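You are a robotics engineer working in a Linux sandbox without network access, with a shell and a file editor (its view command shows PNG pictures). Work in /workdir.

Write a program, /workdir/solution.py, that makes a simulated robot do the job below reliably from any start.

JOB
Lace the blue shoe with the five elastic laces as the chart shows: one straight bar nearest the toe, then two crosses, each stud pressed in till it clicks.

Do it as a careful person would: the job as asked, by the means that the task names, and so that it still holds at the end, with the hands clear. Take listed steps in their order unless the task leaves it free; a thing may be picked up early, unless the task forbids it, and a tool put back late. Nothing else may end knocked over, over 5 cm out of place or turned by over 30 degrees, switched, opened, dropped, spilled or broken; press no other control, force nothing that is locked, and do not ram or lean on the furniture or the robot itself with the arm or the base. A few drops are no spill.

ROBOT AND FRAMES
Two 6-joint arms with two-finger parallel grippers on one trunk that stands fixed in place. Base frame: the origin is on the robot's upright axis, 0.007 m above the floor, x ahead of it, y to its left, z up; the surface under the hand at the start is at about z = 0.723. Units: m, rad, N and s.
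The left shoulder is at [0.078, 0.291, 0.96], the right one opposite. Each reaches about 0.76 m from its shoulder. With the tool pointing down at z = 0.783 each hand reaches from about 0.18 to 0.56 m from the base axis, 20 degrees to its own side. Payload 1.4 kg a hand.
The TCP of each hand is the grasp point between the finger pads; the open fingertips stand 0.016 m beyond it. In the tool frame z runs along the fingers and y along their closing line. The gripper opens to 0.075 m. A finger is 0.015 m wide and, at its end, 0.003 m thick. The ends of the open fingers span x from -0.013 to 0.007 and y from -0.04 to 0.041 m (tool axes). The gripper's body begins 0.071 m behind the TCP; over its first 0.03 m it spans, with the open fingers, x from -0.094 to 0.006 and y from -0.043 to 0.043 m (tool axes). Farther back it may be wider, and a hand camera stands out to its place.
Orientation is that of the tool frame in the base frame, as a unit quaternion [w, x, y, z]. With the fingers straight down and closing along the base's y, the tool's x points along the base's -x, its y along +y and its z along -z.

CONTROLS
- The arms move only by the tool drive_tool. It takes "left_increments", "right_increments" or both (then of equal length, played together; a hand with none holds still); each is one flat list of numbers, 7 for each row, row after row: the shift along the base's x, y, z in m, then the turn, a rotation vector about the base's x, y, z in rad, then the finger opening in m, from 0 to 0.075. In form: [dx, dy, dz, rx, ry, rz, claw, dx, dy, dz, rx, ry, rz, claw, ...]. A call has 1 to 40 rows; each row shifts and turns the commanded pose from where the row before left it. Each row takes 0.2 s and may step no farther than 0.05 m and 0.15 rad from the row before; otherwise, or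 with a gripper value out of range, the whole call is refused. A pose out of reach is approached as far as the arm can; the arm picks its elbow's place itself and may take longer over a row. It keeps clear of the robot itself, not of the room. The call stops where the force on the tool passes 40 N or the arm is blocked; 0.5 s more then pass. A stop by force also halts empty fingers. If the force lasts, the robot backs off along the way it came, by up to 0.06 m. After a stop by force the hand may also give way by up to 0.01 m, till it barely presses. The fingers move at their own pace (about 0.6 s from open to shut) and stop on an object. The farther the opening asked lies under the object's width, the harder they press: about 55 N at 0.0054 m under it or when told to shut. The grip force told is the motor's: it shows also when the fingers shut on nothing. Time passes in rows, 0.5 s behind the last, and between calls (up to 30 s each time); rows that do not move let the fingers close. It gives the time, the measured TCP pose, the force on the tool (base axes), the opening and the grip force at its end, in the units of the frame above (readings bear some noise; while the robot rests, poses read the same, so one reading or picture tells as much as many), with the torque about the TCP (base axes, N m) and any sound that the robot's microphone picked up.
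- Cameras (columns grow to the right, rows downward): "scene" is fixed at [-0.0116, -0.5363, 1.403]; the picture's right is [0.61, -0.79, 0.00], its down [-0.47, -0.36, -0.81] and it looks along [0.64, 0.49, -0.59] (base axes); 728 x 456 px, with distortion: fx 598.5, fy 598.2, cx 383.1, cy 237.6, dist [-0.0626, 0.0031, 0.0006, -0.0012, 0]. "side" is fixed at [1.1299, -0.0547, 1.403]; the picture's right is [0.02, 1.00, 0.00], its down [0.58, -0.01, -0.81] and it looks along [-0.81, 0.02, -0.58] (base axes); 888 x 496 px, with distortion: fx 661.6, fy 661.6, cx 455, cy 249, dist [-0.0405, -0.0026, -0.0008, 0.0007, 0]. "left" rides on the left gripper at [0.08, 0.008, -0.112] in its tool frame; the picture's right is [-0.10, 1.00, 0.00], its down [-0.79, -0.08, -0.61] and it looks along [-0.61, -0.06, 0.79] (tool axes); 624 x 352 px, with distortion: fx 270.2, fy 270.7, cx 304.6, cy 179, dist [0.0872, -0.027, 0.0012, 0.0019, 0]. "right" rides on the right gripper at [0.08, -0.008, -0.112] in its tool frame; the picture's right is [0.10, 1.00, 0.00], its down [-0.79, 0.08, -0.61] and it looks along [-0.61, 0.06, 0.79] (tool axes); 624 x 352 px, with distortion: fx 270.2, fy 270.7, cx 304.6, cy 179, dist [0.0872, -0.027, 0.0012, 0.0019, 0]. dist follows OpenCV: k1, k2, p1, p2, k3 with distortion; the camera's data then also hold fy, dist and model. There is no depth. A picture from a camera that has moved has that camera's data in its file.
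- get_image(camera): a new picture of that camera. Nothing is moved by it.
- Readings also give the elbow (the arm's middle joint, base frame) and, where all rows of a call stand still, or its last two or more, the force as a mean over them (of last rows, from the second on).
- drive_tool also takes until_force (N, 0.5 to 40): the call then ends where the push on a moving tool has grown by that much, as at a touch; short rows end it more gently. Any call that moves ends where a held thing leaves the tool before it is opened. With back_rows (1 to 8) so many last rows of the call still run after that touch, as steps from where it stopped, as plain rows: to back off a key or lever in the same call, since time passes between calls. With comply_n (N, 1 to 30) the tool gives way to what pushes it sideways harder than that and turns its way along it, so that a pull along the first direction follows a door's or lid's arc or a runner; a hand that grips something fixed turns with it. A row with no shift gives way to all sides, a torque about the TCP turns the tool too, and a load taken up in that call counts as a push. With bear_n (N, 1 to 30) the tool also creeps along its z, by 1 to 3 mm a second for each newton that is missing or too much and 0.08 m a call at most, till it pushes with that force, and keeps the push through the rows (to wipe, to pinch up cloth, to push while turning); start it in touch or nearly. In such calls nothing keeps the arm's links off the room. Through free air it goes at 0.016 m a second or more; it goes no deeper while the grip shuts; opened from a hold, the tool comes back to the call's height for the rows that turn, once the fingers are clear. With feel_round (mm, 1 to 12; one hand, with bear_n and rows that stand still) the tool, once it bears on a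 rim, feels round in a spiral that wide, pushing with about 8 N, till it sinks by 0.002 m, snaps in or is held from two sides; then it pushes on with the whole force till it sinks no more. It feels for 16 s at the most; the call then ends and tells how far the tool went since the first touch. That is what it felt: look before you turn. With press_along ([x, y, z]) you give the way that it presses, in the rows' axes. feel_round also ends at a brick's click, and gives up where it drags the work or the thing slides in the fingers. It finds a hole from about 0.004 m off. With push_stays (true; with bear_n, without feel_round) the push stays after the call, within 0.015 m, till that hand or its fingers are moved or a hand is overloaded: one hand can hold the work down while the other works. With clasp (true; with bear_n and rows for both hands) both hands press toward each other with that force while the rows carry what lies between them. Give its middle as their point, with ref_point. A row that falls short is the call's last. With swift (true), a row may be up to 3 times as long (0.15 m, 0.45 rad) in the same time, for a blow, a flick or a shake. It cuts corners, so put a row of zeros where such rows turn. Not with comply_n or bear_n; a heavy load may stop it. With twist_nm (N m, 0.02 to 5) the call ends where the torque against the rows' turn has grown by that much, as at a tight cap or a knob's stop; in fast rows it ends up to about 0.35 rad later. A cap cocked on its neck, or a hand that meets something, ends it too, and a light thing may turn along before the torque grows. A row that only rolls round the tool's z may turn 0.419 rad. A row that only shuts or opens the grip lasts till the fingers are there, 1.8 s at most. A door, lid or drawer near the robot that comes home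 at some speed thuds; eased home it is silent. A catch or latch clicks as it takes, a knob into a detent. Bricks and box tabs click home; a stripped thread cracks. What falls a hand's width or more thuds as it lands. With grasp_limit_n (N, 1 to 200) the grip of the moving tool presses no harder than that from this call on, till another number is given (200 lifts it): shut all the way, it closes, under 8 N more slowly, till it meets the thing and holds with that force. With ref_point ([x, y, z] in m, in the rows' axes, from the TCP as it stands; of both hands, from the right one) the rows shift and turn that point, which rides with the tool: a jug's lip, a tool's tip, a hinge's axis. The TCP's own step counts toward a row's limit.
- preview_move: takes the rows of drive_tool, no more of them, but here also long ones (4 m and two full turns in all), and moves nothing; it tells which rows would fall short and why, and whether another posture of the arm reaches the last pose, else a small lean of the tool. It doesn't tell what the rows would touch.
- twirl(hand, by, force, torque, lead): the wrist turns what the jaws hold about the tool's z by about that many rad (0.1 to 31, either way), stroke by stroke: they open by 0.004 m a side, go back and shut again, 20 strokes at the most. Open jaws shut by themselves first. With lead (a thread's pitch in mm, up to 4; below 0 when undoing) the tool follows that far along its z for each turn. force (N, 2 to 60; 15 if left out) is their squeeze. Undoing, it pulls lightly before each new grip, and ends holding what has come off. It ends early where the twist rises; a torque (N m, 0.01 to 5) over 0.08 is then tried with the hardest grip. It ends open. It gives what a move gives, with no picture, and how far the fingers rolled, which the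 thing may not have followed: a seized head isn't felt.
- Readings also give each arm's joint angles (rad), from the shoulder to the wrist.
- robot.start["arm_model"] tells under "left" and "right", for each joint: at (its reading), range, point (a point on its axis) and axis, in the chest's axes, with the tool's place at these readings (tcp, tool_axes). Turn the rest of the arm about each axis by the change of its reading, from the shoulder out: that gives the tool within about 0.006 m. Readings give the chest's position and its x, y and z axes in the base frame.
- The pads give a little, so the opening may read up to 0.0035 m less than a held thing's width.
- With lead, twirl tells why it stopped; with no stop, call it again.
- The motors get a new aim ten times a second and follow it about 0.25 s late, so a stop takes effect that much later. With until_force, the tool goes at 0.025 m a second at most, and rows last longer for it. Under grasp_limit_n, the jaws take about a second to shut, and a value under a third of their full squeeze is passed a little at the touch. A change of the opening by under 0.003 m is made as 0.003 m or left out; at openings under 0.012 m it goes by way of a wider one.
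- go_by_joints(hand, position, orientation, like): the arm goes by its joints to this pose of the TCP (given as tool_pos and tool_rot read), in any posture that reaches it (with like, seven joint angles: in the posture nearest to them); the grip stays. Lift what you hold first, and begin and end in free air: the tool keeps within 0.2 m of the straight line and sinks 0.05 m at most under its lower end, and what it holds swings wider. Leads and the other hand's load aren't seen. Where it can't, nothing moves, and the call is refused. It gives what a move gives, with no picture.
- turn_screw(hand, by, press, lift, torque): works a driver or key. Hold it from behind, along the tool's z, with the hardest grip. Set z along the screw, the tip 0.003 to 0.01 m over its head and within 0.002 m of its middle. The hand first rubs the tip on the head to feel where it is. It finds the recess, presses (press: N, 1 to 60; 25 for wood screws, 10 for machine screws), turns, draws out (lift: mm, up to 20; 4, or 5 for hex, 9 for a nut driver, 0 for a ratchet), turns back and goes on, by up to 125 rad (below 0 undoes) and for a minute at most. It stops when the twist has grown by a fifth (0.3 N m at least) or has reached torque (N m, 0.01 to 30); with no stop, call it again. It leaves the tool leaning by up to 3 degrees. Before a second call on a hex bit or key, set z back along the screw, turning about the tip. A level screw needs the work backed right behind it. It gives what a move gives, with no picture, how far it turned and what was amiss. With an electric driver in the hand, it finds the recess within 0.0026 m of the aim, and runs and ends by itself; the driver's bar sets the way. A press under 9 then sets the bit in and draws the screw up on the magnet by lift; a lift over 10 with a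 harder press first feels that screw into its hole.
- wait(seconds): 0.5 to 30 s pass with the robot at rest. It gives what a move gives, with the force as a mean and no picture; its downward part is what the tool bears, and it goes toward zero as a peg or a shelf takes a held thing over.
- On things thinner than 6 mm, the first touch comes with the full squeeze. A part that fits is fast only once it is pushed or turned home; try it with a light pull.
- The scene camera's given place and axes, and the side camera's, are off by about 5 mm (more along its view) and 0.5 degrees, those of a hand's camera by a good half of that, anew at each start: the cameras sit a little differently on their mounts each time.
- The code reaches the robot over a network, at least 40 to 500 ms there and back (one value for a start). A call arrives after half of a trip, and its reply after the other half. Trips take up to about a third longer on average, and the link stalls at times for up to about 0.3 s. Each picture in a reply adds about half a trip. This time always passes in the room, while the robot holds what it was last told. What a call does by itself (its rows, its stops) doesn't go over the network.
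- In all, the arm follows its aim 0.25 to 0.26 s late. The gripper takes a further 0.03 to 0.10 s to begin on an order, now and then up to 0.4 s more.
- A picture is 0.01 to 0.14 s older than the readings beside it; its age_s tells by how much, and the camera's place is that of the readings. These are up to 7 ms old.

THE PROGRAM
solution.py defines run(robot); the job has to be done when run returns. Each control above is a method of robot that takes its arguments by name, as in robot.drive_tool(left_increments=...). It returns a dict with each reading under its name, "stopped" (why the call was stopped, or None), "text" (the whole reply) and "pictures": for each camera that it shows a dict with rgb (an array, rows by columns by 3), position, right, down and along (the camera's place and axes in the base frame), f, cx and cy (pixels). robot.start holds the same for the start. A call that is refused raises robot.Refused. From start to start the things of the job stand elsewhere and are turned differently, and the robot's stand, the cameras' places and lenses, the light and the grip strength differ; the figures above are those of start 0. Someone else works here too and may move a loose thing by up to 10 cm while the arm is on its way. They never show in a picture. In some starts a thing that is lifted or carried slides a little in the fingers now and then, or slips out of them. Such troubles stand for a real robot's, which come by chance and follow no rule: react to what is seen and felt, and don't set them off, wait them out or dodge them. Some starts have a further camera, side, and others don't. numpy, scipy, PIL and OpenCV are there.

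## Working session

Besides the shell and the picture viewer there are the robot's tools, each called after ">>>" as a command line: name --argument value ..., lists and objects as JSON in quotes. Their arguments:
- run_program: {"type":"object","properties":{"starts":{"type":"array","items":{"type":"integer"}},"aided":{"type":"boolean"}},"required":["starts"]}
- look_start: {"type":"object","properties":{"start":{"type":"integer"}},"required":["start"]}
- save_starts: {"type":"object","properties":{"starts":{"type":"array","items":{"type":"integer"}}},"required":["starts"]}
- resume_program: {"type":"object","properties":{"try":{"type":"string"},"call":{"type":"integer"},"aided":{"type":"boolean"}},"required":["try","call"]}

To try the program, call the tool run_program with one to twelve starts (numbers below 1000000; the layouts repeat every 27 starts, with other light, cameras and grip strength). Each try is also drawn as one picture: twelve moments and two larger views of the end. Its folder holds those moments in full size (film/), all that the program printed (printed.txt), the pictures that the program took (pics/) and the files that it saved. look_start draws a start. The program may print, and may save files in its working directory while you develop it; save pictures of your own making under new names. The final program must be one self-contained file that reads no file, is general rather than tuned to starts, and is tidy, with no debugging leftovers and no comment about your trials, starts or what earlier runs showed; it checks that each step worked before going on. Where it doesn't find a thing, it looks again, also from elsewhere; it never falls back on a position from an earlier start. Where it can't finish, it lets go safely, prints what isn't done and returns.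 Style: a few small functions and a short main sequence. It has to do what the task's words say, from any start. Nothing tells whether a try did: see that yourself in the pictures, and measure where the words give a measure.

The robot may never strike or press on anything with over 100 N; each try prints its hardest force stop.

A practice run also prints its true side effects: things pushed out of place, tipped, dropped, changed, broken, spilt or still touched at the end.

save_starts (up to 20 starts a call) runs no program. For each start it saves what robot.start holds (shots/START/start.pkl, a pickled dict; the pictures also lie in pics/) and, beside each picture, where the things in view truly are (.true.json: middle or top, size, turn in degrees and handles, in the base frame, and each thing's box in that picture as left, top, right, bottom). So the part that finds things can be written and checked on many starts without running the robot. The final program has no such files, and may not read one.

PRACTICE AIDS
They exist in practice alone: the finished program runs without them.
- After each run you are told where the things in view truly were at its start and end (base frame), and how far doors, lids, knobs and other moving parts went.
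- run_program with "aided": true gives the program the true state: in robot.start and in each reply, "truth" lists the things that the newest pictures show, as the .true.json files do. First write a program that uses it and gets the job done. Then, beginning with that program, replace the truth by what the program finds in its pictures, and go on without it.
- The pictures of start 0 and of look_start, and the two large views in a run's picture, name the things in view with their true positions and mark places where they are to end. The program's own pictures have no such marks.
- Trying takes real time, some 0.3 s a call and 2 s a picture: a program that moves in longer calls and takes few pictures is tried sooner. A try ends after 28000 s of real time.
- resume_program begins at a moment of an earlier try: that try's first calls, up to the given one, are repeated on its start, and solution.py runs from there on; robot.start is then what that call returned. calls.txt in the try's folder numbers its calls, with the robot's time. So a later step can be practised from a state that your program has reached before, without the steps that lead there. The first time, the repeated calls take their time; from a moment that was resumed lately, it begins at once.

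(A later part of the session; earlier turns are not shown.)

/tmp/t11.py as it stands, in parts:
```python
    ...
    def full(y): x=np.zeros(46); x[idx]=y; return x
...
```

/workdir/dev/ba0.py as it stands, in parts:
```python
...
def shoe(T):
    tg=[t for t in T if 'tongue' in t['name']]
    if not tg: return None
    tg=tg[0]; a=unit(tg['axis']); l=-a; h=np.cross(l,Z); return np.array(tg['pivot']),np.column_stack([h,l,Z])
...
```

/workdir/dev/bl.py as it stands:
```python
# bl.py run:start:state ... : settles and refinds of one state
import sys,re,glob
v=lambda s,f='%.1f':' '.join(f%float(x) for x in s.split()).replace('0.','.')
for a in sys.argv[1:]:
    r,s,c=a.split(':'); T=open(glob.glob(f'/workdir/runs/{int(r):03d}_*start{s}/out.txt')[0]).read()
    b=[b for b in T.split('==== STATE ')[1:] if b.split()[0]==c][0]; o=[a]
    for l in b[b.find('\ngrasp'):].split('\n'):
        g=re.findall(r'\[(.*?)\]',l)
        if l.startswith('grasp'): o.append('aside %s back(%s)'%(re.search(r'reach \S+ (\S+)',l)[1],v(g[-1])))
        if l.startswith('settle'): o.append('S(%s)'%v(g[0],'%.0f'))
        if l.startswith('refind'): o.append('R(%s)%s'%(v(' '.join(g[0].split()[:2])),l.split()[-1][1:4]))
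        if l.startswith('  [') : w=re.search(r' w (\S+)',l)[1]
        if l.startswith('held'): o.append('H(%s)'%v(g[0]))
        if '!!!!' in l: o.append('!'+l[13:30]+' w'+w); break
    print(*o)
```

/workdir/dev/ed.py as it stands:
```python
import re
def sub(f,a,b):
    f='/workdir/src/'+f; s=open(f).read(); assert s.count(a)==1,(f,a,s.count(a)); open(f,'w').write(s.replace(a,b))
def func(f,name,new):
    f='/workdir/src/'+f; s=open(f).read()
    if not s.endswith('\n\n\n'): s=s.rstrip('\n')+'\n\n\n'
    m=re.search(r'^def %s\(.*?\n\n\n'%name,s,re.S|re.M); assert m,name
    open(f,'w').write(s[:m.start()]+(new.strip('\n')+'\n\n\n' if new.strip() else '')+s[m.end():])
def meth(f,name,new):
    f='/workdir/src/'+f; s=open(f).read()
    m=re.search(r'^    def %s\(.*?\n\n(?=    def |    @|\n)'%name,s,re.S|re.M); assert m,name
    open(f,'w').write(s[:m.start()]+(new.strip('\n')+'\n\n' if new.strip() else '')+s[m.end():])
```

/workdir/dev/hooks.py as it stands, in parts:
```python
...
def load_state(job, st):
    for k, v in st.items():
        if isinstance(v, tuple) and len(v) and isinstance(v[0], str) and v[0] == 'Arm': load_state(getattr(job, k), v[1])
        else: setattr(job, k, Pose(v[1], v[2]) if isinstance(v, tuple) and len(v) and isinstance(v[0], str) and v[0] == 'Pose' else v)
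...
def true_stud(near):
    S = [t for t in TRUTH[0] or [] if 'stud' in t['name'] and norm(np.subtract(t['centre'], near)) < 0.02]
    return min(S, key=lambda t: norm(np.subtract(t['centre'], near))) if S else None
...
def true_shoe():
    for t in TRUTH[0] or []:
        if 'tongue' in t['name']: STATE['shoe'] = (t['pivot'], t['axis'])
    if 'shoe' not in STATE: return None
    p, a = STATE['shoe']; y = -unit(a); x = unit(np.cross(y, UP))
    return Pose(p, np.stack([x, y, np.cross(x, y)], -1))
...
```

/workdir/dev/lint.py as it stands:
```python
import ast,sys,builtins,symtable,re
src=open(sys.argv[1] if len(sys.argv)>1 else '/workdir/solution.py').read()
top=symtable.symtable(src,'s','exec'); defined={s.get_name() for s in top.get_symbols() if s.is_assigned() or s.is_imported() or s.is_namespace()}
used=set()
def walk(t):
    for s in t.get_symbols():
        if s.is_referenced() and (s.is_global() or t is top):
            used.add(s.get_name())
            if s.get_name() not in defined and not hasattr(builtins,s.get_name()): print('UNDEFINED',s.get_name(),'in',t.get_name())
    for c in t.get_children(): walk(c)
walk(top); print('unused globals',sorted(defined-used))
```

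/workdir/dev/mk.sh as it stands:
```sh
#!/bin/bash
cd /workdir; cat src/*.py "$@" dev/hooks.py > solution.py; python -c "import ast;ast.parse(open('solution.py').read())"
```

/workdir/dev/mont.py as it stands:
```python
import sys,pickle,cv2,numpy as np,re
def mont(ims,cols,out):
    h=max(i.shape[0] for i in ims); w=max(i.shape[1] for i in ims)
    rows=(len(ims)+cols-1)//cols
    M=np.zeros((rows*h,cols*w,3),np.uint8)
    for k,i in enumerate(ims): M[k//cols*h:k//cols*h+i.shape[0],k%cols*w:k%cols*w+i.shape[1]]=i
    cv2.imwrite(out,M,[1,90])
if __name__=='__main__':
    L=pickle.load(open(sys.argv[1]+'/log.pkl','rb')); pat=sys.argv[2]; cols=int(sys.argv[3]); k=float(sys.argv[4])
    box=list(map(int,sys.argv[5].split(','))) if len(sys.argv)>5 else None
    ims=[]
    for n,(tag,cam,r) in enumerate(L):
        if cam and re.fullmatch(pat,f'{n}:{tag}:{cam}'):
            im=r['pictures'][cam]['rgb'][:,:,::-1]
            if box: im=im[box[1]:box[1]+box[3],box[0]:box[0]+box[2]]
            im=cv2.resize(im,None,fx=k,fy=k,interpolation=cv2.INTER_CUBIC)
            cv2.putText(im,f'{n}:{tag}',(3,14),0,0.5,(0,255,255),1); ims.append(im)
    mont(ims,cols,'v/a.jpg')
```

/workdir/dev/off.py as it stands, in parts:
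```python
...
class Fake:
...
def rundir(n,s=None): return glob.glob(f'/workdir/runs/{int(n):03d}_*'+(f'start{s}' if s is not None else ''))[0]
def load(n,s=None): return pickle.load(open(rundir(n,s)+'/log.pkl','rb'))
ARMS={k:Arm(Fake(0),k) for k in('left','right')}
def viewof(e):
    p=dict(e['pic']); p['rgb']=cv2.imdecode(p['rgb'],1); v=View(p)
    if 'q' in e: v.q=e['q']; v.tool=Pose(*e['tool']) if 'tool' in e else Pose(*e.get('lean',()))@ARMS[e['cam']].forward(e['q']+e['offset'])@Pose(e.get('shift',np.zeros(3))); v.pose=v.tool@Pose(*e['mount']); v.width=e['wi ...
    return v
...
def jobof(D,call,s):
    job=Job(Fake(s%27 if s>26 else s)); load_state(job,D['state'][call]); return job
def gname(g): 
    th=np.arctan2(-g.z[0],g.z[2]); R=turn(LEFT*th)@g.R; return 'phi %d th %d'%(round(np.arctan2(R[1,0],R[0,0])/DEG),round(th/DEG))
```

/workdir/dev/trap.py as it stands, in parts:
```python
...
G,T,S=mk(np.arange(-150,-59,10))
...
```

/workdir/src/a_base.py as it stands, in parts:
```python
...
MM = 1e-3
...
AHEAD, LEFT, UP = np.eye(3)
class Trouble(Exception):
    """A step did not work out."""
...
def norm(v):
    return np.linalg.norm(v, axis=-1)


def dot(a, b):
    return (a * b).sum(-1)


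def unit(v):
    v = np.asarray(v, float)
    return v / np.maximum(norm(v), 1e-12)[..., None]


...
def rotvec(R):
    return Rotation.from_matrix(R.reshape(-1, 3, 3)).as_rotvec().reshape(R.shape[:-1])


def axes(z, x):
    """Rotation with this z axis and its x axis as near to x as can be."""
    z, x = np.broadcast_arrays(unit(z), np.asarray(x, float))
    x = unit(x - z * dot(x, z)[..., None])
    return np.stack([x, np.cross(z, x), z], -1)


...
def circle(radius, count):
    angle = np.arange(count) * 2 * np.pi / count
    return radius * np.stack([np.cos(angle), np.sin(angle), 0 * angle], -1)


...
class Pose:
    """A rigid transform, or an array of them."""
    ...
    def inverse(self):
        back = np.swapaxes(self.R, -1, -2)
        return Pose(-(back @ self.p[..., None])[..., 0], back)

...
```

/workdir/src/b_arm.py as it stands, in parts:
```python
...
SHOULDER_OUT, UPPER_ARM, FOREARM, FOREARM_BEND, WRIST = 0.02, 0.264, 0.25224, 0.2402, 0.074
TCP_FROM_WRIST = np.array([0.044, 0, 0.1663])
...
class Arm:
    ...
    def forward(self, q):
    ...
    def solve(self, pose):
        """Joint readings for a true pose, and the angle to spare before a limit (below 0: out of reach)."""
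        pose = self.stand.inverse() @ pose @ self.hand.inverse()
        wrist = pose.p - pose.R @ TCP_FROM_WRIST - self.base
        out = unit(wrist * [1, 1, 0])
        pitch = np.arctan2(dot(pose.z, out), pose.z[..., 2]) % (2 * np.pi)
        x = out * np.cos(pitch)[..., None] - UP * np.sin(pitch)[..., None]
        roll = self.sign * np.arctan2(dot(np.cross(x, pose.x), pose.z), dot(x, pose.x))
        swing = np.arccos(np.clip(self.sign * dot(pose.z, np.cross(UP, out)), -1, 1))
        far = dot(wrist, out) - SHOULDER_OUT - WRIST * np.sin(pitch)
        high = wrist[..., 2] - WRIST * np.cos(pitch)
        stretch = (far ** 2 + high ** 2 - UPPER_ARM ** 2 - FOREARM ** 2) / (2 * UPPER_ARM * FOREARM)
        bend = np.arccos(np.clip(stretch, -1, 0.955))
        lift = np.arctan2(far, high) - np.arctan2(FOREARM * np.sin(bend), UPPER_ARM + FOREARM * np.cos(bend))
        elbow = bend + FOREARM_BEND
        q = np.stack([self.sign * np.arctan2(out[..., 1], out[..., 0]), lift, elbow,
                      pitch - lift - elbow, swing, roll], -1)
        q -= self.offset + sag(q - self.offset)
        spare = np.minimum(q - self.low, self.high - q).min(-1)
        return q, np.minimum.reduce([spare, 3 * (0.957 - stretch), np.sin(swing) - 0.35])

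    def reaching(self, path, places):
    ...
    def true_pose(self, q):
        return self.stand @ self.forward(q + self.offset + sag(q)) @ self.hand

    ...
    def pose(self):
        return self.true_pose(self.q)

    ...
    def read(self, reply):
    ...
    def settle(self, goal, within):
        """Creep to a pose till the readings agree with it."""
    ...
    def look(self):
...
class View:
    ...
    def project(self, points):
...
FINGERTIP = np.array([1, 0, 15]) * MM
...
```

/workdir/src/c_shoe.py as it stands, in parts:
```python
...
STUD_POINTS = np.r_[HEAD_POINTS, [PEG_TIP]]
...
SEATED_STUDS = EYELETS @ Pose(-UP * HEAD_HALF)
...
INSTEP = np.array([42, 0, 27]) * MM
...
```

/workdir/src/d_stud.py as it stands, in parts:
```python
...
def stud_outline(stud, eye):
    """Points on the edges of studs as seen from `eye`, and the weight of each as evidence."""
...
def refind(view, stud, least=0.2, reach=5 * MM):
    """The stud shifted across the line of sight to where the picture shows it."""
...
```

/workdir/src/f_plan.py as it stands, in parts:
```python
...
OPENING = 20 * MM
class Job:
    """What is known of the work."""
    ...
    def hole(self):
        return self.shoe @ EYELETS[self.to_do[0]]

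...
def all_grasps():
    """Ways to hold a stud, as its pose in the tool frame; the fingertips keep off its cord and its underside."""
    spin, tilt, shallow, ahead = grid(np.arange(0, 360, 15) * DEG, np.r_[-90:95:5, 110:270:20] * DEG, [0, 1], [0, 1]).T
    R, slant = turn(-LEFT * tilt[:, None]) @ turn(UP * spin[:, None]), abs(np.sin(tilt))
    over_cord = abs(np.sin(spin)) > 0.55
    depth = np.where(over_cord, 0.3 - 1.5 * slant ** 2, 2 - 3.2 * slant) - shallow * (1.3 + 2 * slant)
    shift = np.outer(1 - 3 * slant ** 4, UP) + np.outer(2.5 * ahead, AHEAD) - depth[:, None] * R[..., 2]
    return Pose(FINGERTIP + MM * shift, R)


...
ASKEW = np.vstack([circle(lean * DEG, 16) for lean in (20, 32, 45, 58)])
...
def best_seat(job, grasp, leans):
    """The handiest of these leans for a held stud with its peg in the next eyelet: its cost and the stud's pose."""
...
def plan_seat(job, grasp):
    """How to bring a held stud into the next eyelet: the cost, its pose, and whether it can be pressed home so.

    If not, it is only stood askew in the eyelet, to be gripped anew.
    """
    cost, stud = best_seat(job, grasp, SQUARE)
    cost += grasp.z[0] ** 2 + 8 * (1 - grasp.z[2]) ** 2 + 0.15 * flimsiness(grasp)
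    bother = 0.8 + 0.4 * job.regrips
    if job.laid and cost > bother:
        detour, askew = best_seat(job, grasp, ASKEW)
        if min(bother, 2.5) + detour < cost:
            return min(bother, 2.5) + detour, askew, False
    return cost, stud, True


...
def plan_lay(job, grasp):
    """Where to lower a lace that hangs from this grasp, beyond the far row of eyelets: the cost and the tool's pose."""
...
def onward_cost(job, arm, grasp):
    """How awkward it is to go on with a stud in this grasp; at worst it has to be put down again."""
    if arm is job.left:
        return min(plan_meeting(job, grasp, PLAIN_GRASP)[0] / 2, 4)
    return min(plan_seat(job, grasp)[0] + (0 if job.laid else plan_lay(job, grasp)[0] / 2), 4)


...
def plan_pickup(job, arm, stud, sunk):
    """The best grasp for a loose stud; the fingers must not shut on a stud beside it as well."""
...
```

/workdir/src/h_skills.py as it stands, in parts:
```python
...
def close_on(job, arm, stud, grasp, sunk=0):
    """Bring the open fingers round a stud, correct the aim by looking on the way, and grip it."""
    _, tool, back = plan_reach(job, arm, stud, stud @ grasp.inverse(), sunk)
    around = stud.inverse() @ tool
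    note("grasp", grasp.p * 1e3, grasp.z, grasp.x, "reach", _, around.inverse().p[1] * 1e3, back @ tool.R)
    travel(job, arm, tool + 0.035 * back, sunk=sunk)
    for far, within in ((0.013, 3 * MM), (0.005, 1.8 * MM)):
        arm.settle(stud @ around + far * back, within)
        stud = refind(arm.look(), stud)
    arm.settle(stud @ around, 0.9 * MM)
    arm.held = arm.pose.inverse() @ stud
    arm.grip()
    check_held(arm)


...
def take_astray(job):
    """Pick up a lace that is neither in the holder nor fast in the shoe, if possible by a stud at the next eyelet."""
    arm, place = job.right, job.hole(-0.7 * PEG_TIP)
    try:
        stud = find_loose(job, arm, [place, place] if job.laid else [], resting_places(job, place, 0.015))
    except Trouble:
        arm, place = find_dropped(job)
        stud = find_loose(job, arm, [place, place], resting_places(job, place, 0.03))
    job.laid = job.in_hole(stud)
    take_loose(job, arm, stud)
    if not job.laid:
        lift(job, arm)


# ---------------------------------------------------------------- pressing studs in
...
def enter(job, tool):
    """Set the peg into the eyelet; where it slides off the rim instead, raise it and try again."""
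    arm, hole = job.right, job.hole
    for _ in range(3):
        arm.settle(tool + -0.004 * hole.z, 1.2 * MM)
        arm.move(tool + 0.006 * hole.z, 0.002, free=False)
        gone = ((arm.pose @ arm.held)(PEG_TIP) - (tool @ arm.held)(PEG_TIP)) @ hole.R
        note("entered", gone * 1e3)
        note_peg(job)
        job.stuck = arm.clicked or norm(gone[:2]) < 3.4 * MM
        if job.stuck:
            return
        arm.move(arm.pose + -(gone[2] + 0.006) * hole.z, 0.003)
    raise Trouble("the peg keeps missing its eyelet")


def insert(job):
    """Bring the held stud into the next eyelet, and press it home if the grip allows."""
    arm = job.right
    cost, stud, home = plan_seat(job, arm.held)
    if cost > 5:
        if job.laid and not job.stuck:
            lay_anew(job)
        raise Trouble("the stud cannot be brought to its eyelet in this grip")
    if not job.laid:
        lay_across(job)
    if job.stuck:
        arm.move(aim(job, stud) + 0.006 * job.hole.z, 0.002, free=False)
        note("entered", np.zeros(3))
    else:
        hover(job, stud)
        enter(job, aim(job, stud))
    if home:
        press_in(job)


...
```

View /workdir/v/a.png

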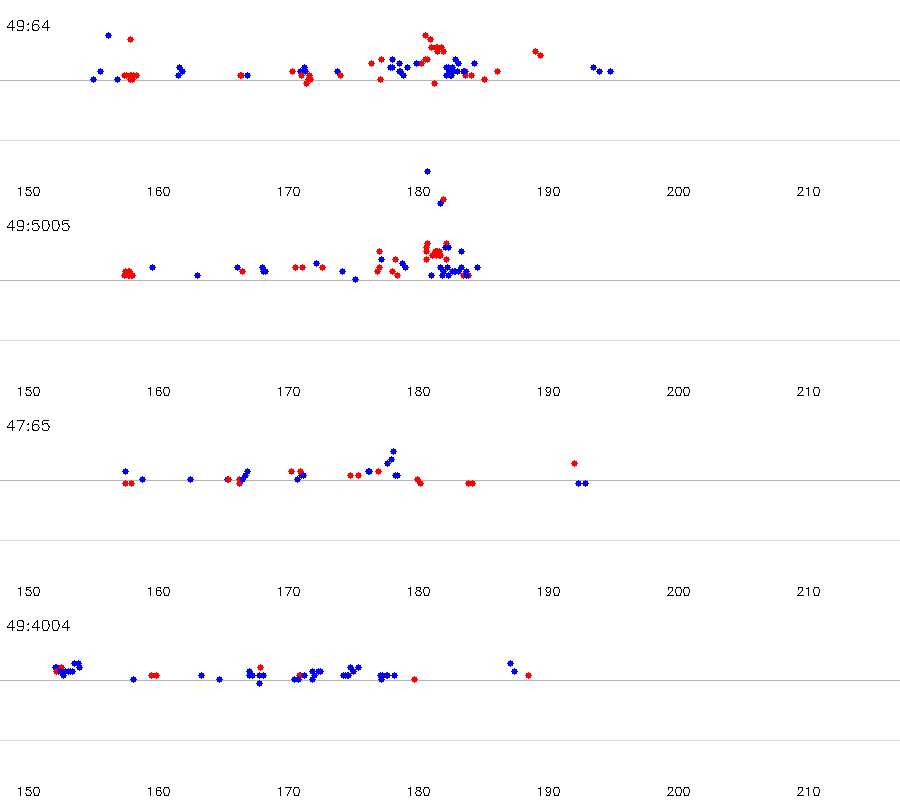

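```bash
cd /workdir && python - <<'E'
import pickle,numpy as np
np.set_printoptions(precision=2,suppress=True,linewidth=200)
rows=pickle.load(open('/tmp/rf.pkl','rb'))
rows.sort(key=lambda r:r['q'][2])
print(*['%.2f%+.0f/%d:%.0f'%(r['q'][2],r['offset'][3]*1e3,r['s'],r['R'][:,1].sum()) for r in rows[:60]])
for r in rows:
    if r['s'] in(64,5005,65) and r['q'][1:4].sum()>2.9: print(r['s'],r['c'],r['q'],r['R'][:,1].sum().round())
E
```

```text
0.63+76/5005:8 0.65-25/3003:1 0.67+53/65:5 0.67+71/64:10 0.69+23/62:-0 0.69+76/5005:2 0.71+76/5005:8 0.71+76/5005:8 0.72+53/65:4 0.73+21/4004:0 0.75+76/5005:7 0.75+23/62:-0 0.77+71/64:4 0.77+76/5005:-4 0.77+30/50:1 0.77+16/59:-0 0.77+76/5005:8 0.79-27/60:-0 0.79+71/64:7 0.80+53/65:2 0.80+30/50:1 0.80+71/64:6 0.82+19/9009:1 0.82+21/4004:0 0.82+71/64:4 0.82+19/9009:-1 0.82+76/5005:-6 0.82+30/50:-1 0.83-39/52:0 0.84+19/9009:0 0.84-27/60:0 0.84+53/65:2 0.85+54/63:1 0.85+21/4004:1 0.85+30/50:1 0.86+17/59:-0 0.86-27/60:-0 0.86-39/52:-0 0.87-39/52:0 0.87+17/59:0 0.87-27/60:-0 0.88-39/6006:-0 0.88-27/60:-0 0.88+53/65:1 0.88+23/62:-1 0.89+71/64:5 0.89+19/9009:-0 0.90+23/62:0 0.91-39/52:-1 0.92+17/59:-3 0.92+23/62:-0 0.93+21/4004:-0 0.93+19/9009:-0 0.93+19/9009:-0 0.93+21/4004:0 0.94-25/3003:1 0.94+21/4004:1 0.95-27/60:-0 0.95+17/59:-0 0.95-39/52:0
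5005 603 [-0.38  1.17  0.63  1.36  0.86  0.04] 8.0
65 305 [-0.45  1.22  0.67  1.43  0.66 -0.45] 5.0
64 787 [-0.28  1.05  0.67  1.33  1.16  0.01] 10.0
5005 887 [-0.24  1.07  0.69  1.34  1.4   0.47] 2.0
5005 701 [-0.28  1.07  0.71  1.29  1.2   0.08] 8.0
5005 446 [-0.26  1.07  0.71  1.35  1.1  -0.73] 8.0
65 191 [-0.38  1.14  0.72  1.42  0.95 -0.25] 4.0
5005 785 [-0.31  1.06  0.75  1.26  1.13  0.05] 7.0
64 823 [-0.39  1.09  0.77  1.31  0.95  0.47] 4.0
5005 674 [-0.34  1.08  0.77  1.28  0.97 -0.2 ] -4.0
5005 312 [-0.35  1.12  0.77  1.42  1.09 -0.02] 8.0
64 694 [-0.24  0.97  0.79  1.24  1.29 -0.04] 7.0
65 338 [-0.46  1.17  0.8   1.33  0.65 -0.34] 2.0
64 730 [-0.43  1.12  0.8   1.27  0.67 -0.28] 6.0
64 761 [-0.41  1.07  0.82  1.26  0.62 -0.78] 4.0
5005 742 [-0.34  1.05  0.82  1.23  1.04  0.1 ] -6.0
65 371 [-0.11  0.95  0.84  1.26  1.47 -0.45] 2.0
65 461 [-0.34  0.99  0.88  1.15  0.81 -0.79] 1.0
64 234 [-0.37  1.04  0.89  1.37  1.06 -0.08] 5.0
5005 944 [-0.43  1.02  0.98  1.11  0.79  0.14] 2.0
64 496 [-0.38  0.96  0.99  1.17  0.77 -0.67] 1.0
64 363 [-0.45  1.05  0.99  1.27  0.76 -0.33] 2.0
65 591 [-0.35  0.93  1.01  0.98  0.89 -0.26] 0.0
65 102 [-0.3   0.96  1.02  1.26  1.17 -0.45] -0.0
65 504 [-0.27  0.86  1.03  1.05  1.09 -0.27] 0.0
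64 622 [-0.4   0.94  1.04  1.07  0.84 -0.06] 0.0
5005 103 [-0.3   0.95  1.08  1.26  1.25 -0.25] 1.0
64 111 [-0.4   0.98  1.09  1.28  1.04 -0.19] 0.0
64 401 [ 0.01  0.8   1.13  1.1   1.8  -0.13] -0.0
5005 188 [-0.39  0.93  1.14  1.13  0.98 -0.22] 0.0
5005 542 [-0.44  0.94  1.18  0.9   0.66 -0.1 ] 0.0
64 530 [-0.19  0.7   1.24  0.96  1.29 -0.42] -1.0
5005 225 [-0.14  0.74  1.3   0.99  1.5  -0.06] -0.0
64 146 [-0.01  0.63  1.46  0.93  1.66 -0.69] -1.0
```

```bash
cd /workdir && cat > /tmp/a.py <<'E'
import sys; exec(open('/workdir/dev/off.py').read())
W=pickle.load(open('/tmp/wp.pkl','rb'))
D=load(49,5005); w={int(r[4]):r for r in W['49:5005']}; base=None
for e in D['log']:
    if e['cam']!='right' or 'q' not in e: continue
    p=e['pic']; m=ARMS['right'].forward(e['q']).inverse()@Pose(p['position'],axes(p['along'],p['right'])); base=base or m
    if 690<e['call']<860 and e['q'][2]<1.0 and e['call'] in w:
        M=[m for m in D['mov'] if m['call']<e['call']][-1]
        print(e['call'],e['tag'][:5],e['q'][1:],((m.p-base.p)*1e3).round(1),(rotvec(m.R@base.R.T)*1e3).round(),w[e['call']][1:4],((M['command']-M['q'])*1e3).round(),M['f'])
E
python /tmp/a.py
```

```text
719 close [1.03 0.75 1.28 1.2  0.08] [-0.2  2.1 -0.6] [-2. -2. -4.] [50.   12.    0.18] [  6. -33. -14.  12. -17. -12.] [5.4, -1.9, -1.7]
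721 close [1.07 0.71 1.29 1.2  0.08] [-0.1  1.7  0.4] [-2.  1. -2.] [10.   12.    0.18] [ 10.  29. -14.  10.  -8.  16.] [-9.6, 2.5, 0.1]
728 check [1.09 0.68 1.29 1.2  0.08] [-0.2 -0.4 -1.5] [-1. -4. -0.] [10.   12.    0.16] [ -6. -18.  -5.   5.  -8.  -8.] [2.8, -0.4, -0.1]
755 close [1.07 0.78 1.27 1.03 0.08] [-0.3  2.1 -0.1] [ 0. -3. -4.] [12.   12.    0.09] [ 12. -34.  -2.  -7.  -8.   8.] [11.4, -6.2, 0.3]
757 close [1.05 0.82 1.23 1.04 0.1 ] [-0.1  1.9  0.4] [-2. -1. -3.] [48.   12.    0.23] [ 13. -45.  19. -19. -10.  19.] [12.0, -6.1, -0.1]
765 check [1.03 0.88 1.19 1.03 0.11] [-0.   1.5  0.7] [-2.  0. -3.] [38.   12.    0.36] [10. 19. -7. -9. -9.  7.] [-4.9, 1.8, 0.4]
799 peek< [0.94 0.94 1.22 1.18 0.77] [0.4 1.1 1. ] [ 4. -3. -2.] [18.   12.    0.43] [ 13.  29. -19.  13.  15.  15.] [-10.7, 2.9, -1.0]
803 close [1.03 0.77 1.26 1.13 0.04] [-0.2  1.9 -0.6] [-2. -2. -6.] [14.   12.    0.16] [  7. -32. -16.  14. -17. -14.] [5.8, -1.9, -1.3]
805 close [1.06 0.75 1.26 1.13 0.05] [-0.2  1.3  0.5] [ 2.  0. -3.] [ 6.   12.    0.14] [ 12.  30. -21.  12.  14.  14.] [-12.5, 4.3, -1.2]
836 close [ 1.06  0.73  1.34  1.1  -0.39] [-1.1  1.6  0.1] [ 0. -3. -5.] [24.  12.   0.2] [ 13. -33.  11. -26. -17.  14.] [11.5, -6.3, 1.9]
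```

```bash
cd /workdir && cat > /tmp/a.py <<'E'
import sys; exec(open('/workdir/dev/off.py').read())
D=load(49,5005); job=Job(Fake(0)); load_state(job,D['state'][785]); ims=[]
for e in D['log']:
    if e['call'] in (787,789,791,793,799,803,805):
        v=viewof(e); im=v.rgb.astype(np.uint8)[:,:,::-1].copy()
        for k in job.seated:
            pts,w=stud_outline(job.shoe@SEATED_STUDS[k],v.pose.p)
            for p in v.project(pts)[w>.6]: cv2.circle(im,tuple((p*8).astype(int)),5,(0,255,0),-1,cv2.LINE_AA,3)
        c=v.project(job.shoe(INSTEP)).astype(int); im=cv2.getRectSubPix(im,(300,260),(float(c[0]),float(c[1]))); cv2.putText(im,str(e['call']),(3,12),0,.5,(255,255,255)); ims.append(im)
ims=ims[1:]
cv2.imwrite('v/a.jpg',cv2.resize(np.vstack([np.hstack(ims[:3]),np.hstack(ims[3:])]),None,fx=1.3,fy=1.3))
E
python /tmp/a.py
```

```text
(no output)
```

View /workdir/v/a.jpg

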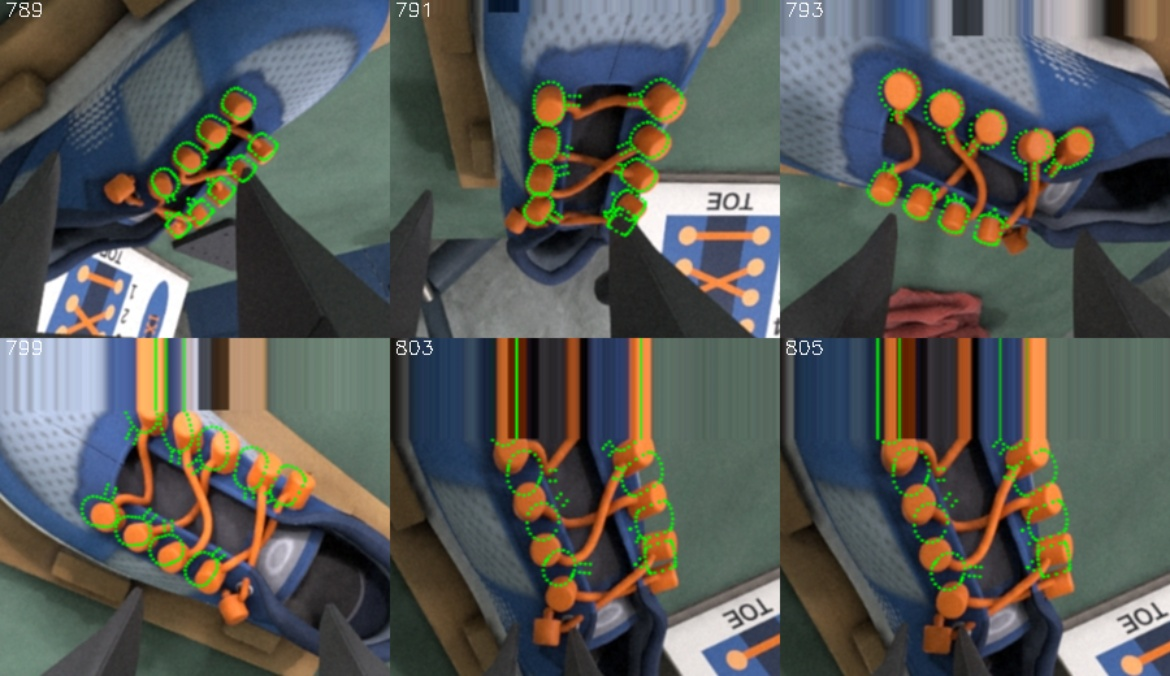

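```bash
cd /workdir && cat > /tmp/a.py <<'E'
import sys; exec(open('/workdir/dev/off.py').read())
rows=pickle.load(open('/tmp/rf.pkl','rb')); job=Job(Fake(0)); last=None; o=[]
def stretch(arm,pose):
    wrist = pose.p - pose.R @ TCP_FROM_WRIST - arm.base; out = unit(wrist * [1, 1, 0])
    pitch = np.arctan2(dot(pose.z, out), pose.z[..., 2])
    return np.hypot(dot(wrist, out) - SHOULDER_OUT - WRIST * np.sin(pitch), wrist[..., 2] - WRIST * np.cos(pitch))
for r in rows:
    if (r['run'],r['s'])!=last:
        last=r['run'],r['s']; D=load(*last); new=1
    load_state(job,D['state'][r['c']]); e=[e for e in D['log'] if e['call']>r['c']][0]; TRUTH[0]=e['truth']; ts=true_shoe()
    shift=ts(INSTEP)-job.shoe(INSTEP); arm=job.right; T=arm.true_pose(r['q'])
    if new: print(*last,(shift*1e3).round(),(arm.offset*1e3).round(),end=' | '); new=0
    o.append((stretch(arm,T+shift)*1e3,stretch(arm,T)*1e3,stretch(arm,arm.forward(r['q']))*1e3,r['s'],r['R'][:,1].sum()))
o.sort(reverse=True); print(); print(*['%.0f/%.0f/%.0f s%d:%.0f,'%r for r in o[:60]])
E
python /tmp/a.py | sed 's/\. / /g; s/  */ /g; s/\.\]/]/g'
```

```text
47 50 [ 2 -0 3] [ -0 2 7 30 -4 -73] | 47 52 [ 1 -1 -2] [ 0 -2 -15 -39 -28 15] | 47 56 [1 0 2] [-0 -8 7 35 23 8] | 47 57 [3 1 3] [-0 -0 -2 38 -5 23] | 47 58 [ 3 -0 1] [-0 -2 5 9 18 40] | 47 59 [2 1 2] [-0 -2 1 17 6 31] | 47 60 [ 2 0 -1] [ -0 0 -13 -27 -3 61] | 47 61 [ 3 1 -1] [ -0 1 -3 -59 44 21] | 47 62 [ 3 -0 2] [ -0 -0 -1 23 13 -36] | 47 63 [ 2 -0 3] [-0 -1 -1 54 -4 23] | 47 65 [3 2 3] [-0 -0 2 53 52 92] | 49 1001 [ 4 -1 2] [-0 -3 12 24 25 11] | 49 10010 [ 3 -0 0] [ -0 -5 -5 8 34 -26] | 49 2002 [3 0 1] [-0 -1 1 11 19 45] | 49 3003 [ 2 1 -0] [ -0 0 -12 -25 -2 76] | 49 4004 [3 0 2] [ -0 -1 -0 21 10 -31] | 49 5005 [ 3 -0 5] [ -0 -1 4 76 -17 -32] | 49 59 [3 1 2] [-0 -3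 1 16 6 32] | 49 6006 [ 3 2 -1] [ -0 -0 -2 -39 48 87] | 49 64 [3 0 5] [ -0 2 7 71 -17 -30] | 49 7007 [ 2 -0 -1] [ -0 -4 -10 -41 -1 68] | 49 8008 [ 3 0 -1] [ -0 -0 -4 -33 31 17] | 49 9009 [1 2 2] [-0 1 -1 19 48 39] | 
525/521/506 s5005:8, 524/519/504 s64:10, 522/518/503 s5005:2, 522/517/502 s5005:8, 521/517/502 s5005:8, 519/515/500 s5005:7, 518/514/498 s5005:8, 518/513/498 s5005:-4, 517/513/498 s64:4, 515/512/497 s64:7, 513/509/494 s5005:-6, 513/512/504 s65:5, 513/510/496 s64:6, 513/509/495 s64:4, 512/509/501 s65:4, 508/505/489 s64:5, 508/505/503 s62:-0, 507/503/501 s4004:0, 506/504/498 s50:1, 506/502/493 s65:2, 505/502/493 s63:1, 504/503/496 s65:2, 504/501/499 s62:-0, 504/502/496 s50:1, 503/501/498 s59:-0, 502/500/494 s50:-1, 501/500/506 s3003:1, 500/498/494 s9009:-1, 500/497/495 s4004:0, 499/497/492 s50:1, 499/496/481 s5005:2, 499/497/490 s65:1, 498/497/493 s9009:0, 498/497/495 s9009:1, 498/495/481 s64:1, 498/495/480 s64:2, 497/494/493 s4004:1, 497/495/492 s59:-0, 496/493/491 s59:0, 495/492/490 s62:-1, 493/490/487 s62:-0, 493/490/488 s62:0, 492/490/476 s64:0, 492/491/489 s9009:-0, 492/488/486 s4004:-0, 492/488/486 s4004:0, 492/489/487 s59:-3, 491/489/497 s60:-0, 491/488/479 s63:1, 490/486/471 s5005:1, 490/487/484 s59:-0, 490/486/479 s65:-0, 489/484/475 s63:0, 489/486/485 s4004:1, 488/485/470 s64:0, 488/486/477 s65:-0, 488/485/483 s4004:-0, 488/485/478 s65:0, 488/487/486 s9009:-0, 487/487/486 s9009:-0,
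```

```bash
cd /workdir && python - <<'E'
import glob,re
for f in sorted(glob.glob('runs/04[679]_*/out.txt')):
    for b in open(f).read().split('==== STATE ')[1:]:
        if 'hand_over' in b and '!!!!' in b:
            print(f,b.split()[0])
            for l in b.split('\n'):
                if re.match(r'meeting|dangling|refind|held|grasp|   TRUE|!!!!',l): print('   ',re.sub(r'\s+',' ',l)[:150])
E
```

```text
runs/046_start42/out.txt 420
    meeting 1.897 [0.15 0.98 0.1 ]
    held [ 2.07 0. 16.34] [0.57 0. 0.82] 0.436 moved 0.6
    dangling [-0.73 -0.34 -1.73 -0.44 -1.18 -2.2 ] [0.16 0.97 0.15] [0.2 0.97 0.12]
    dangling [-0.89 -1.35 -2.33]
     TRUE [0.473, 0.255, 0.964] yaw -180.0 tilt 10
     TRUE [0.474, 0.242, 0.912] yaw -6.0 tilt 95
    grasp [ 1. -2. 14.7] [-0. -0.1 1. ] [0. 1. 0.1] reach 0.181 0.0 [-0.87 -0. -0.5 ]
    refind [-0.25 -0. 0.01] 1.071
    refind [-1.5 -0. 0.02] 1.046
    !!!! TROUBLE the right hand holds no stud check_held<close_on<hand_over<advance<lace
runs/049_start10010/out.txt 465
    meeting 1.332 [0.15 0.98 0.1 ]
    held [ 1.37 0. 15.3 ] [ 0.71 -0. 0.7 ] 0.43 moved 0.0
    dangling [ 9.2 3.88 -6.24 9.81 6.07 -3.62] [-0.03 0.99 0.14] [0.03 1. 0.08]
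    dangling [ 9.54 0.73 -5.94]
     TRUE [0.512, 0.256, 0.99] yaw -167.0 tilt 24
     TRUE [0.517, 0.245, 0.937] yaw 5.0 tilt 96
    grasp [ 1. 2. 14.7] [0. 0.1 1. ] [-0. -1. 0.1] reach 0.122 -0.0 [ 0.34 0. -0.94]
    refind [ 0.75 0. -0.01] 0.646
    refind [ 0.25 -0.25 -0.02] 0.517
    !!!! TROUBLE the right hand holds no stud check_held<close_on<hand_over<advance<lace
runs/049_start3003/out.txt 68
    meeting 1.799 [0.15 0.98 0.1 ]
    held [ 1.22 0. 14.73] [0.57 0. 0.82] 0.437 moved 0.2
    dangling [4.95 0.29 0.5 4.54 3.14 2.06] [0.07 0.99 0.12] [0.01 0.99 0.13]
    dangling [5.17 0.07 0.53]
     TRUE [0.51, 0.254, 1.004] yaw -166.0 tilt 24
     TRUE [0.515, 0.242, 0.952] yaw 0.0 tilt 96
    grasp [ 1. 2. 14.7] [0. 0.1 1. ] [-0. -1. 0.1] reach 0.095 0.0 [-0. 0. -1.]
    refind [ 0.25 0. -0. ] 0.935
    refind [0. 0. 0.] 0.881
    !!!! TROUBLE the right hand holds no stud check_held<close_on<hand_over<advance<lace
runs/049_start4004/out.txt 187
    meeting 1.889 [0.15 0.98 0.1 ]
    held [ 0.69 0. 15.3 ] [ 0.57 -0. 0.82] 0.491 moved -0.4
    dangling [ 1.09 -0.09 -7.71 0.98 2.19 -6.89] [-0.05 1. 0.08] [-0.07 0.99 0.12]
    dangling [ 1.44 0.08 -7.66]
     TRUE [0.507, 0.255, 0.987] yaw -166.0 tilt 23
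     TRUE [0.512, 0.244, 0.935] yaw 2.0 tilt 96
    grasp [ 1. 2. 14.7] [0. 0.1 1. ] [-0. -1. 0.1] reach 0.129 -0.0 [ 0.34 0. -0.94]
    refind [ 0.5 -0.25 -0.02] 0.978
    refind [ 0.25 -0. 0. ] 0.953
    !!!! TROUBLE the right hand holds no stud check_held<close_on<hand_over<advance<lace
```

```bash
cd /workdir && cat > /tmp/a.py <<'E'
import sys; exec(open('/workdir/dev/off.py').read())
for run in ('047','049'):
  o=[]
  for d in sorted(glob.glob(f'runs/{run}_*')):
    D=pickle.load(open(d+'/log.pkl','rb')); oo=[]
    for b in open(d+'/out.txt').read().split('==== STATE ')[1:]:
        if '\nmeeting' not in b or '\ngrasp' not in b: continue
        c=int(b.split()[0]); E=[e for e in D['log'] if e['call']>c][:6]; 
        if not E[4]['tag'].startswith('close_on'): continue
        def ts(e):
            TRUTH[0]=e['truth']; t=true_stud(Pose(*e['tool'])(FINGERTIP)); return np.array(t['centre']) if t else np.full(3,np.nan)
        tool=Pose(*E[4]['tool']); S=re.findall(r'^settle \[(.*?)\]',b,re.M)[-1]; S=np.array(S.split(),float)
        st=Pose(*E[4]['draw'][-1][2:]); err=(ts(E[4])-st(3*MM*UP))@tool.R*1e3
        pushed=(ts(E[4])-ts(E[3]))@tool.R*1e3
        if '!!!!' in b: oo.append('MISS e%.0f,%.0f p%.0f,%.0f S%.1f,%.1f'%(*err[::2],*pushed[::2],*S[::2]))
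        else: oo.append('e%.0f,%.0f m%.0f,%.0f'%(*err[::2],*((ts(E[5])-ts(E[4]))@tool.R*1e3)[::2]))
    if run=='049' or d[-1] in '02': print(d[6:].replace('start',''),' | '.join(oo))
E
python /tmp/a.py
```

```text
47_50 e1,1 m1,3 | e2,1 m0,1 | e1,2 m0,1 | e1,1 m-0,2 | e1,2 m-0,0
47_52 e7,-1 m0,1 | e7,-1 m-0,2 | e7,-1 m1,2 | e7,-1 m-0,1 | e7,0 m0,0
47_60 e1,-2 m-1,3 | e1,-2 m-0,3 | e2,-2 m-1,4 | e1,-3 m-0,4 | e1,-2 m1,2
47_62 e0,0 m-1,1 | e-0,1 m0,0 | e0,0 m-0,1 | e0,1 m-0,1 | e0,1 m0,0
49_1001 e-4,1 m-0,2 | e-4,2 m-0,1 | e-4,2 m0,1 | e-4,1 m-0,1 | e-4,1 m-0,2
49_10010 e-3,0 m1,3 | e-4,1 m1,1 | e-4,1 m-0,1 | e-4,1 m2,3 | MISS e-3,2 p0,0 S-0.2,-0.4 | e-3,2 m-0,3
49_2002 e-2,2 m-0,4 | e-3,2 m-0,1 | e-3,2 m0,1 | e-2,1 m-0,2 | e-1,2 m-0,1
49_3003 MISS e-0,-1 p0,0 S-0.4,-0.6 | e0,-1 m-0,1 | e-0,-0 m-0,1 | e0,-0 m0,1 | e1,-1 m-0,0
49_4004 e1,0 m-1,2 | MISS e1,1 p0,0 S-0.5,-0.6 | e-0,1 m0,0 | e-0,1 m1,1 | e0,-0 m0,2 | e1,-0 m0,3
49_5005 e0,-1 m0,1 | e0,-1 m0,3 | e-2,-0 m-1,1 | e1,-1 m-1,2 | e-0,-0 m0,1
49_59 e-2,1 m0,0 | e-2,1 m-1,1 | e-3,2 m-0,-1
49_6006 e-5,1 m-0,2 | e-6,2 m-0,1 | e-6,2 m-0,1 | e-6,2 m-1,1 | e-6,3 m-0,2
49_64 e0,-1 m0,1 | e1,-1 m0,3 | e-1,1 m1,2 | e-0,-1 m0,3 | e0,-1 m-1,3
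49_7007 e1,0 m-0,1 | e-1,1 m1,-1 | e1,1 m-1,1 | e0,1 m-0,1 | e1,0 m-1,1
49_8008 e-6,-0 m-0,3 | e-5,0 m-1,2 | e-6,1 m-0,2 | e-5,1 m-0,1 | e-5,1 m0,2
49_9009 e-6,2 m0,2 | e-6,2 m-1,2 | e-7,3 m1,1 | e-6,3 m0,1
```

```bash
cd /workdir && python - <<'E'
exec(open('dev/ed.py').read())
sub('b_arm.py','''        spare = np.minimum(q - self.low, self.high - q).min(-1)
        return q, np.minimum.reduce([spare, 3 * (0.957 - stretch), np.sin(swing) - 0.35])
''','''        shoulder = self.base + SHOULDER_OUT * out
        true_span = norm(self.stand(shoulder + far[..., None] * out + high[..., None] * UP) - shoulder)
        return q, np.minimum.reduce([np.minimum(q - self.low, self.high - q).min(-1), np.sin(swing) - 0.35,
                                     3 * (0.957 - stretch), 22 * (0.508 - true_span)])
''')
sub('f_plan.py','np.r_[-90:95:5, 110:270:20]','np.r_[-120:95:5, 100:240:20]')
sub('f_plan.py','''    return min(plan_seat(job, grasp)[0] + (0 if job.laid else plan_lay(job, grasp)[0] / 2), 4)
''','''    if not job.laid:
        return min(plan_seat(job, grasp)[0] + plan_lay(job, grasp)[0] / 2, 4)
    return min(plan_seat(job, grasp)[0], 5.5 - 1.5 * grasp.z[2])
''')
sub('f_plan.py','''    bother = 0.8 + 0.4 * job.regrips
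    if job.laid and cost > bother:
        detour, askew = best_seat(job, grasp, ASKEW)
        if min(bother, 2.5) + detour < cost:
            return min(bother, 2.5) + detour, askew, False
''','''    bother = 0.8 + 0.4 * (job.regrips % 5)
    if job.laid and cost > bother:
        detour, askew = best_seat(job, grasp, ASKEW)
        if bother + detour < cost:
            return bother + detour, askew, False
''')
sub('h_skills.py','''    if cost > 5:
        if job.laid''','''    if cost > (5 if home else 7):
        if job.laid''')
sub('h_skills.py','''    arm, hole = job.right, job.hole
    for _ in range(3):
        arm.settle(tool + -0.004 * hole.z, 1.2 * MM)
''','''    arm, hole = job.right, job.hole
    lowest = (hole.inverse() @ tool @ arm.held)(STUD_POINTS)[:, 2]
    for _ in range(3):
        arm.settle(tool + -(0.004 + lowest.max() - lowest[-1]) * hole.z, 1.2 * MM)
''')
sub('h_skills.py','''        stud = refind(arm.look(), stud)
''','''        stud = refind(arm.look(), stud)
        if (norm(job.shoe(SEATED_STUDS.p[job.seated]) - stud.p) < 7 * MM).any():
            raise Trouble("the stud has been taken for a seated one")
''')
E
grep -A40 "STATE 674" runs/049_start5005/out.txt | grep -E "refind|loose" ; python dev/bl.py 49:5005:674
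```

```text
refind [-1.8   0.81 -0.06] 0.956
refind [0.09 0.18 0.01] 0.92
refind [-0.09  0.27  0.01] 0.817
refind [-0.8  -1.35  0.01] 0.743
loose [ 73.77 -32.03  41.21] [-0.5   0.55 -0.66] [-0.11  0.72  0.68] 0.89
refind [ 2.   -0.74 -0.14] 0.454
refind [ 4.   -2.98 -0.39] 0.76
!!!! TROUBLE the right hand holds no stud check_held<close_on<take_loose<take_from_shoe<advance<lace
49:5005:674 aside -0.0 back(.3 -.0 -.9) S(-3 0 -0) R(2.0 -.7).45 S(1 -0 0) R(4.0 -3.0).76 S(-0 0 -0) !the right hand ho w0.0
```

```bash
cd /workdir && dev/mk.sh && python dev/lint.py && cp -r src bak/src_051 && cat > /tmp/a.py <<'E'
import sys; exec(open('/workdir/dev/off.py').read())
D=load(49,5005); job=jobof(D,542,5005); job.right.claw=OPENING; job.laid=True
for p,z,x in [([72,-31,36],[-1,.1,.1],[.1,.8,.6]),([75,-32,41],[-.4,.5,-.8],[-.1,.8,.6]),([67,-33,36],[-.6,.3,-.7],[.1,.9,.3])]:
    t=time.time(); stud=job.shoe@Pose(MM*np.array(p),axes(z,x)); g=plan_pickup(job,job.right,stud,0); print(gname(g),g.p*1e3,plan_seat(job,g)[::2],time.time()-t)
print((norm(job.shoe(SEATED_STUDS.p[[]]) - stud.p) < 7 * MM).any())
E
python /tmp/a.py
```

```text
UNDEFINED SAVED in note_resume
unused globals ['contextlib', 'time']
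   best to take hold of the stud 2.223
phi 105 th -110 [ 1.96  0.   13.31] (np.float64(4.010528255554839), False) 0.7390804290771484
   best to take hold of the stud 0.635
phi 90 th -40 [ 1.21  0.   15.73] (np.float64(1.3304888876521206), False) 2.8003222942352295
   best to take hold of the stud 1.156
phi 105 th -50 [ 3.61  0.   17.16] (np.float64(1.4898031399973168), False) 1.786280870437622
False
```

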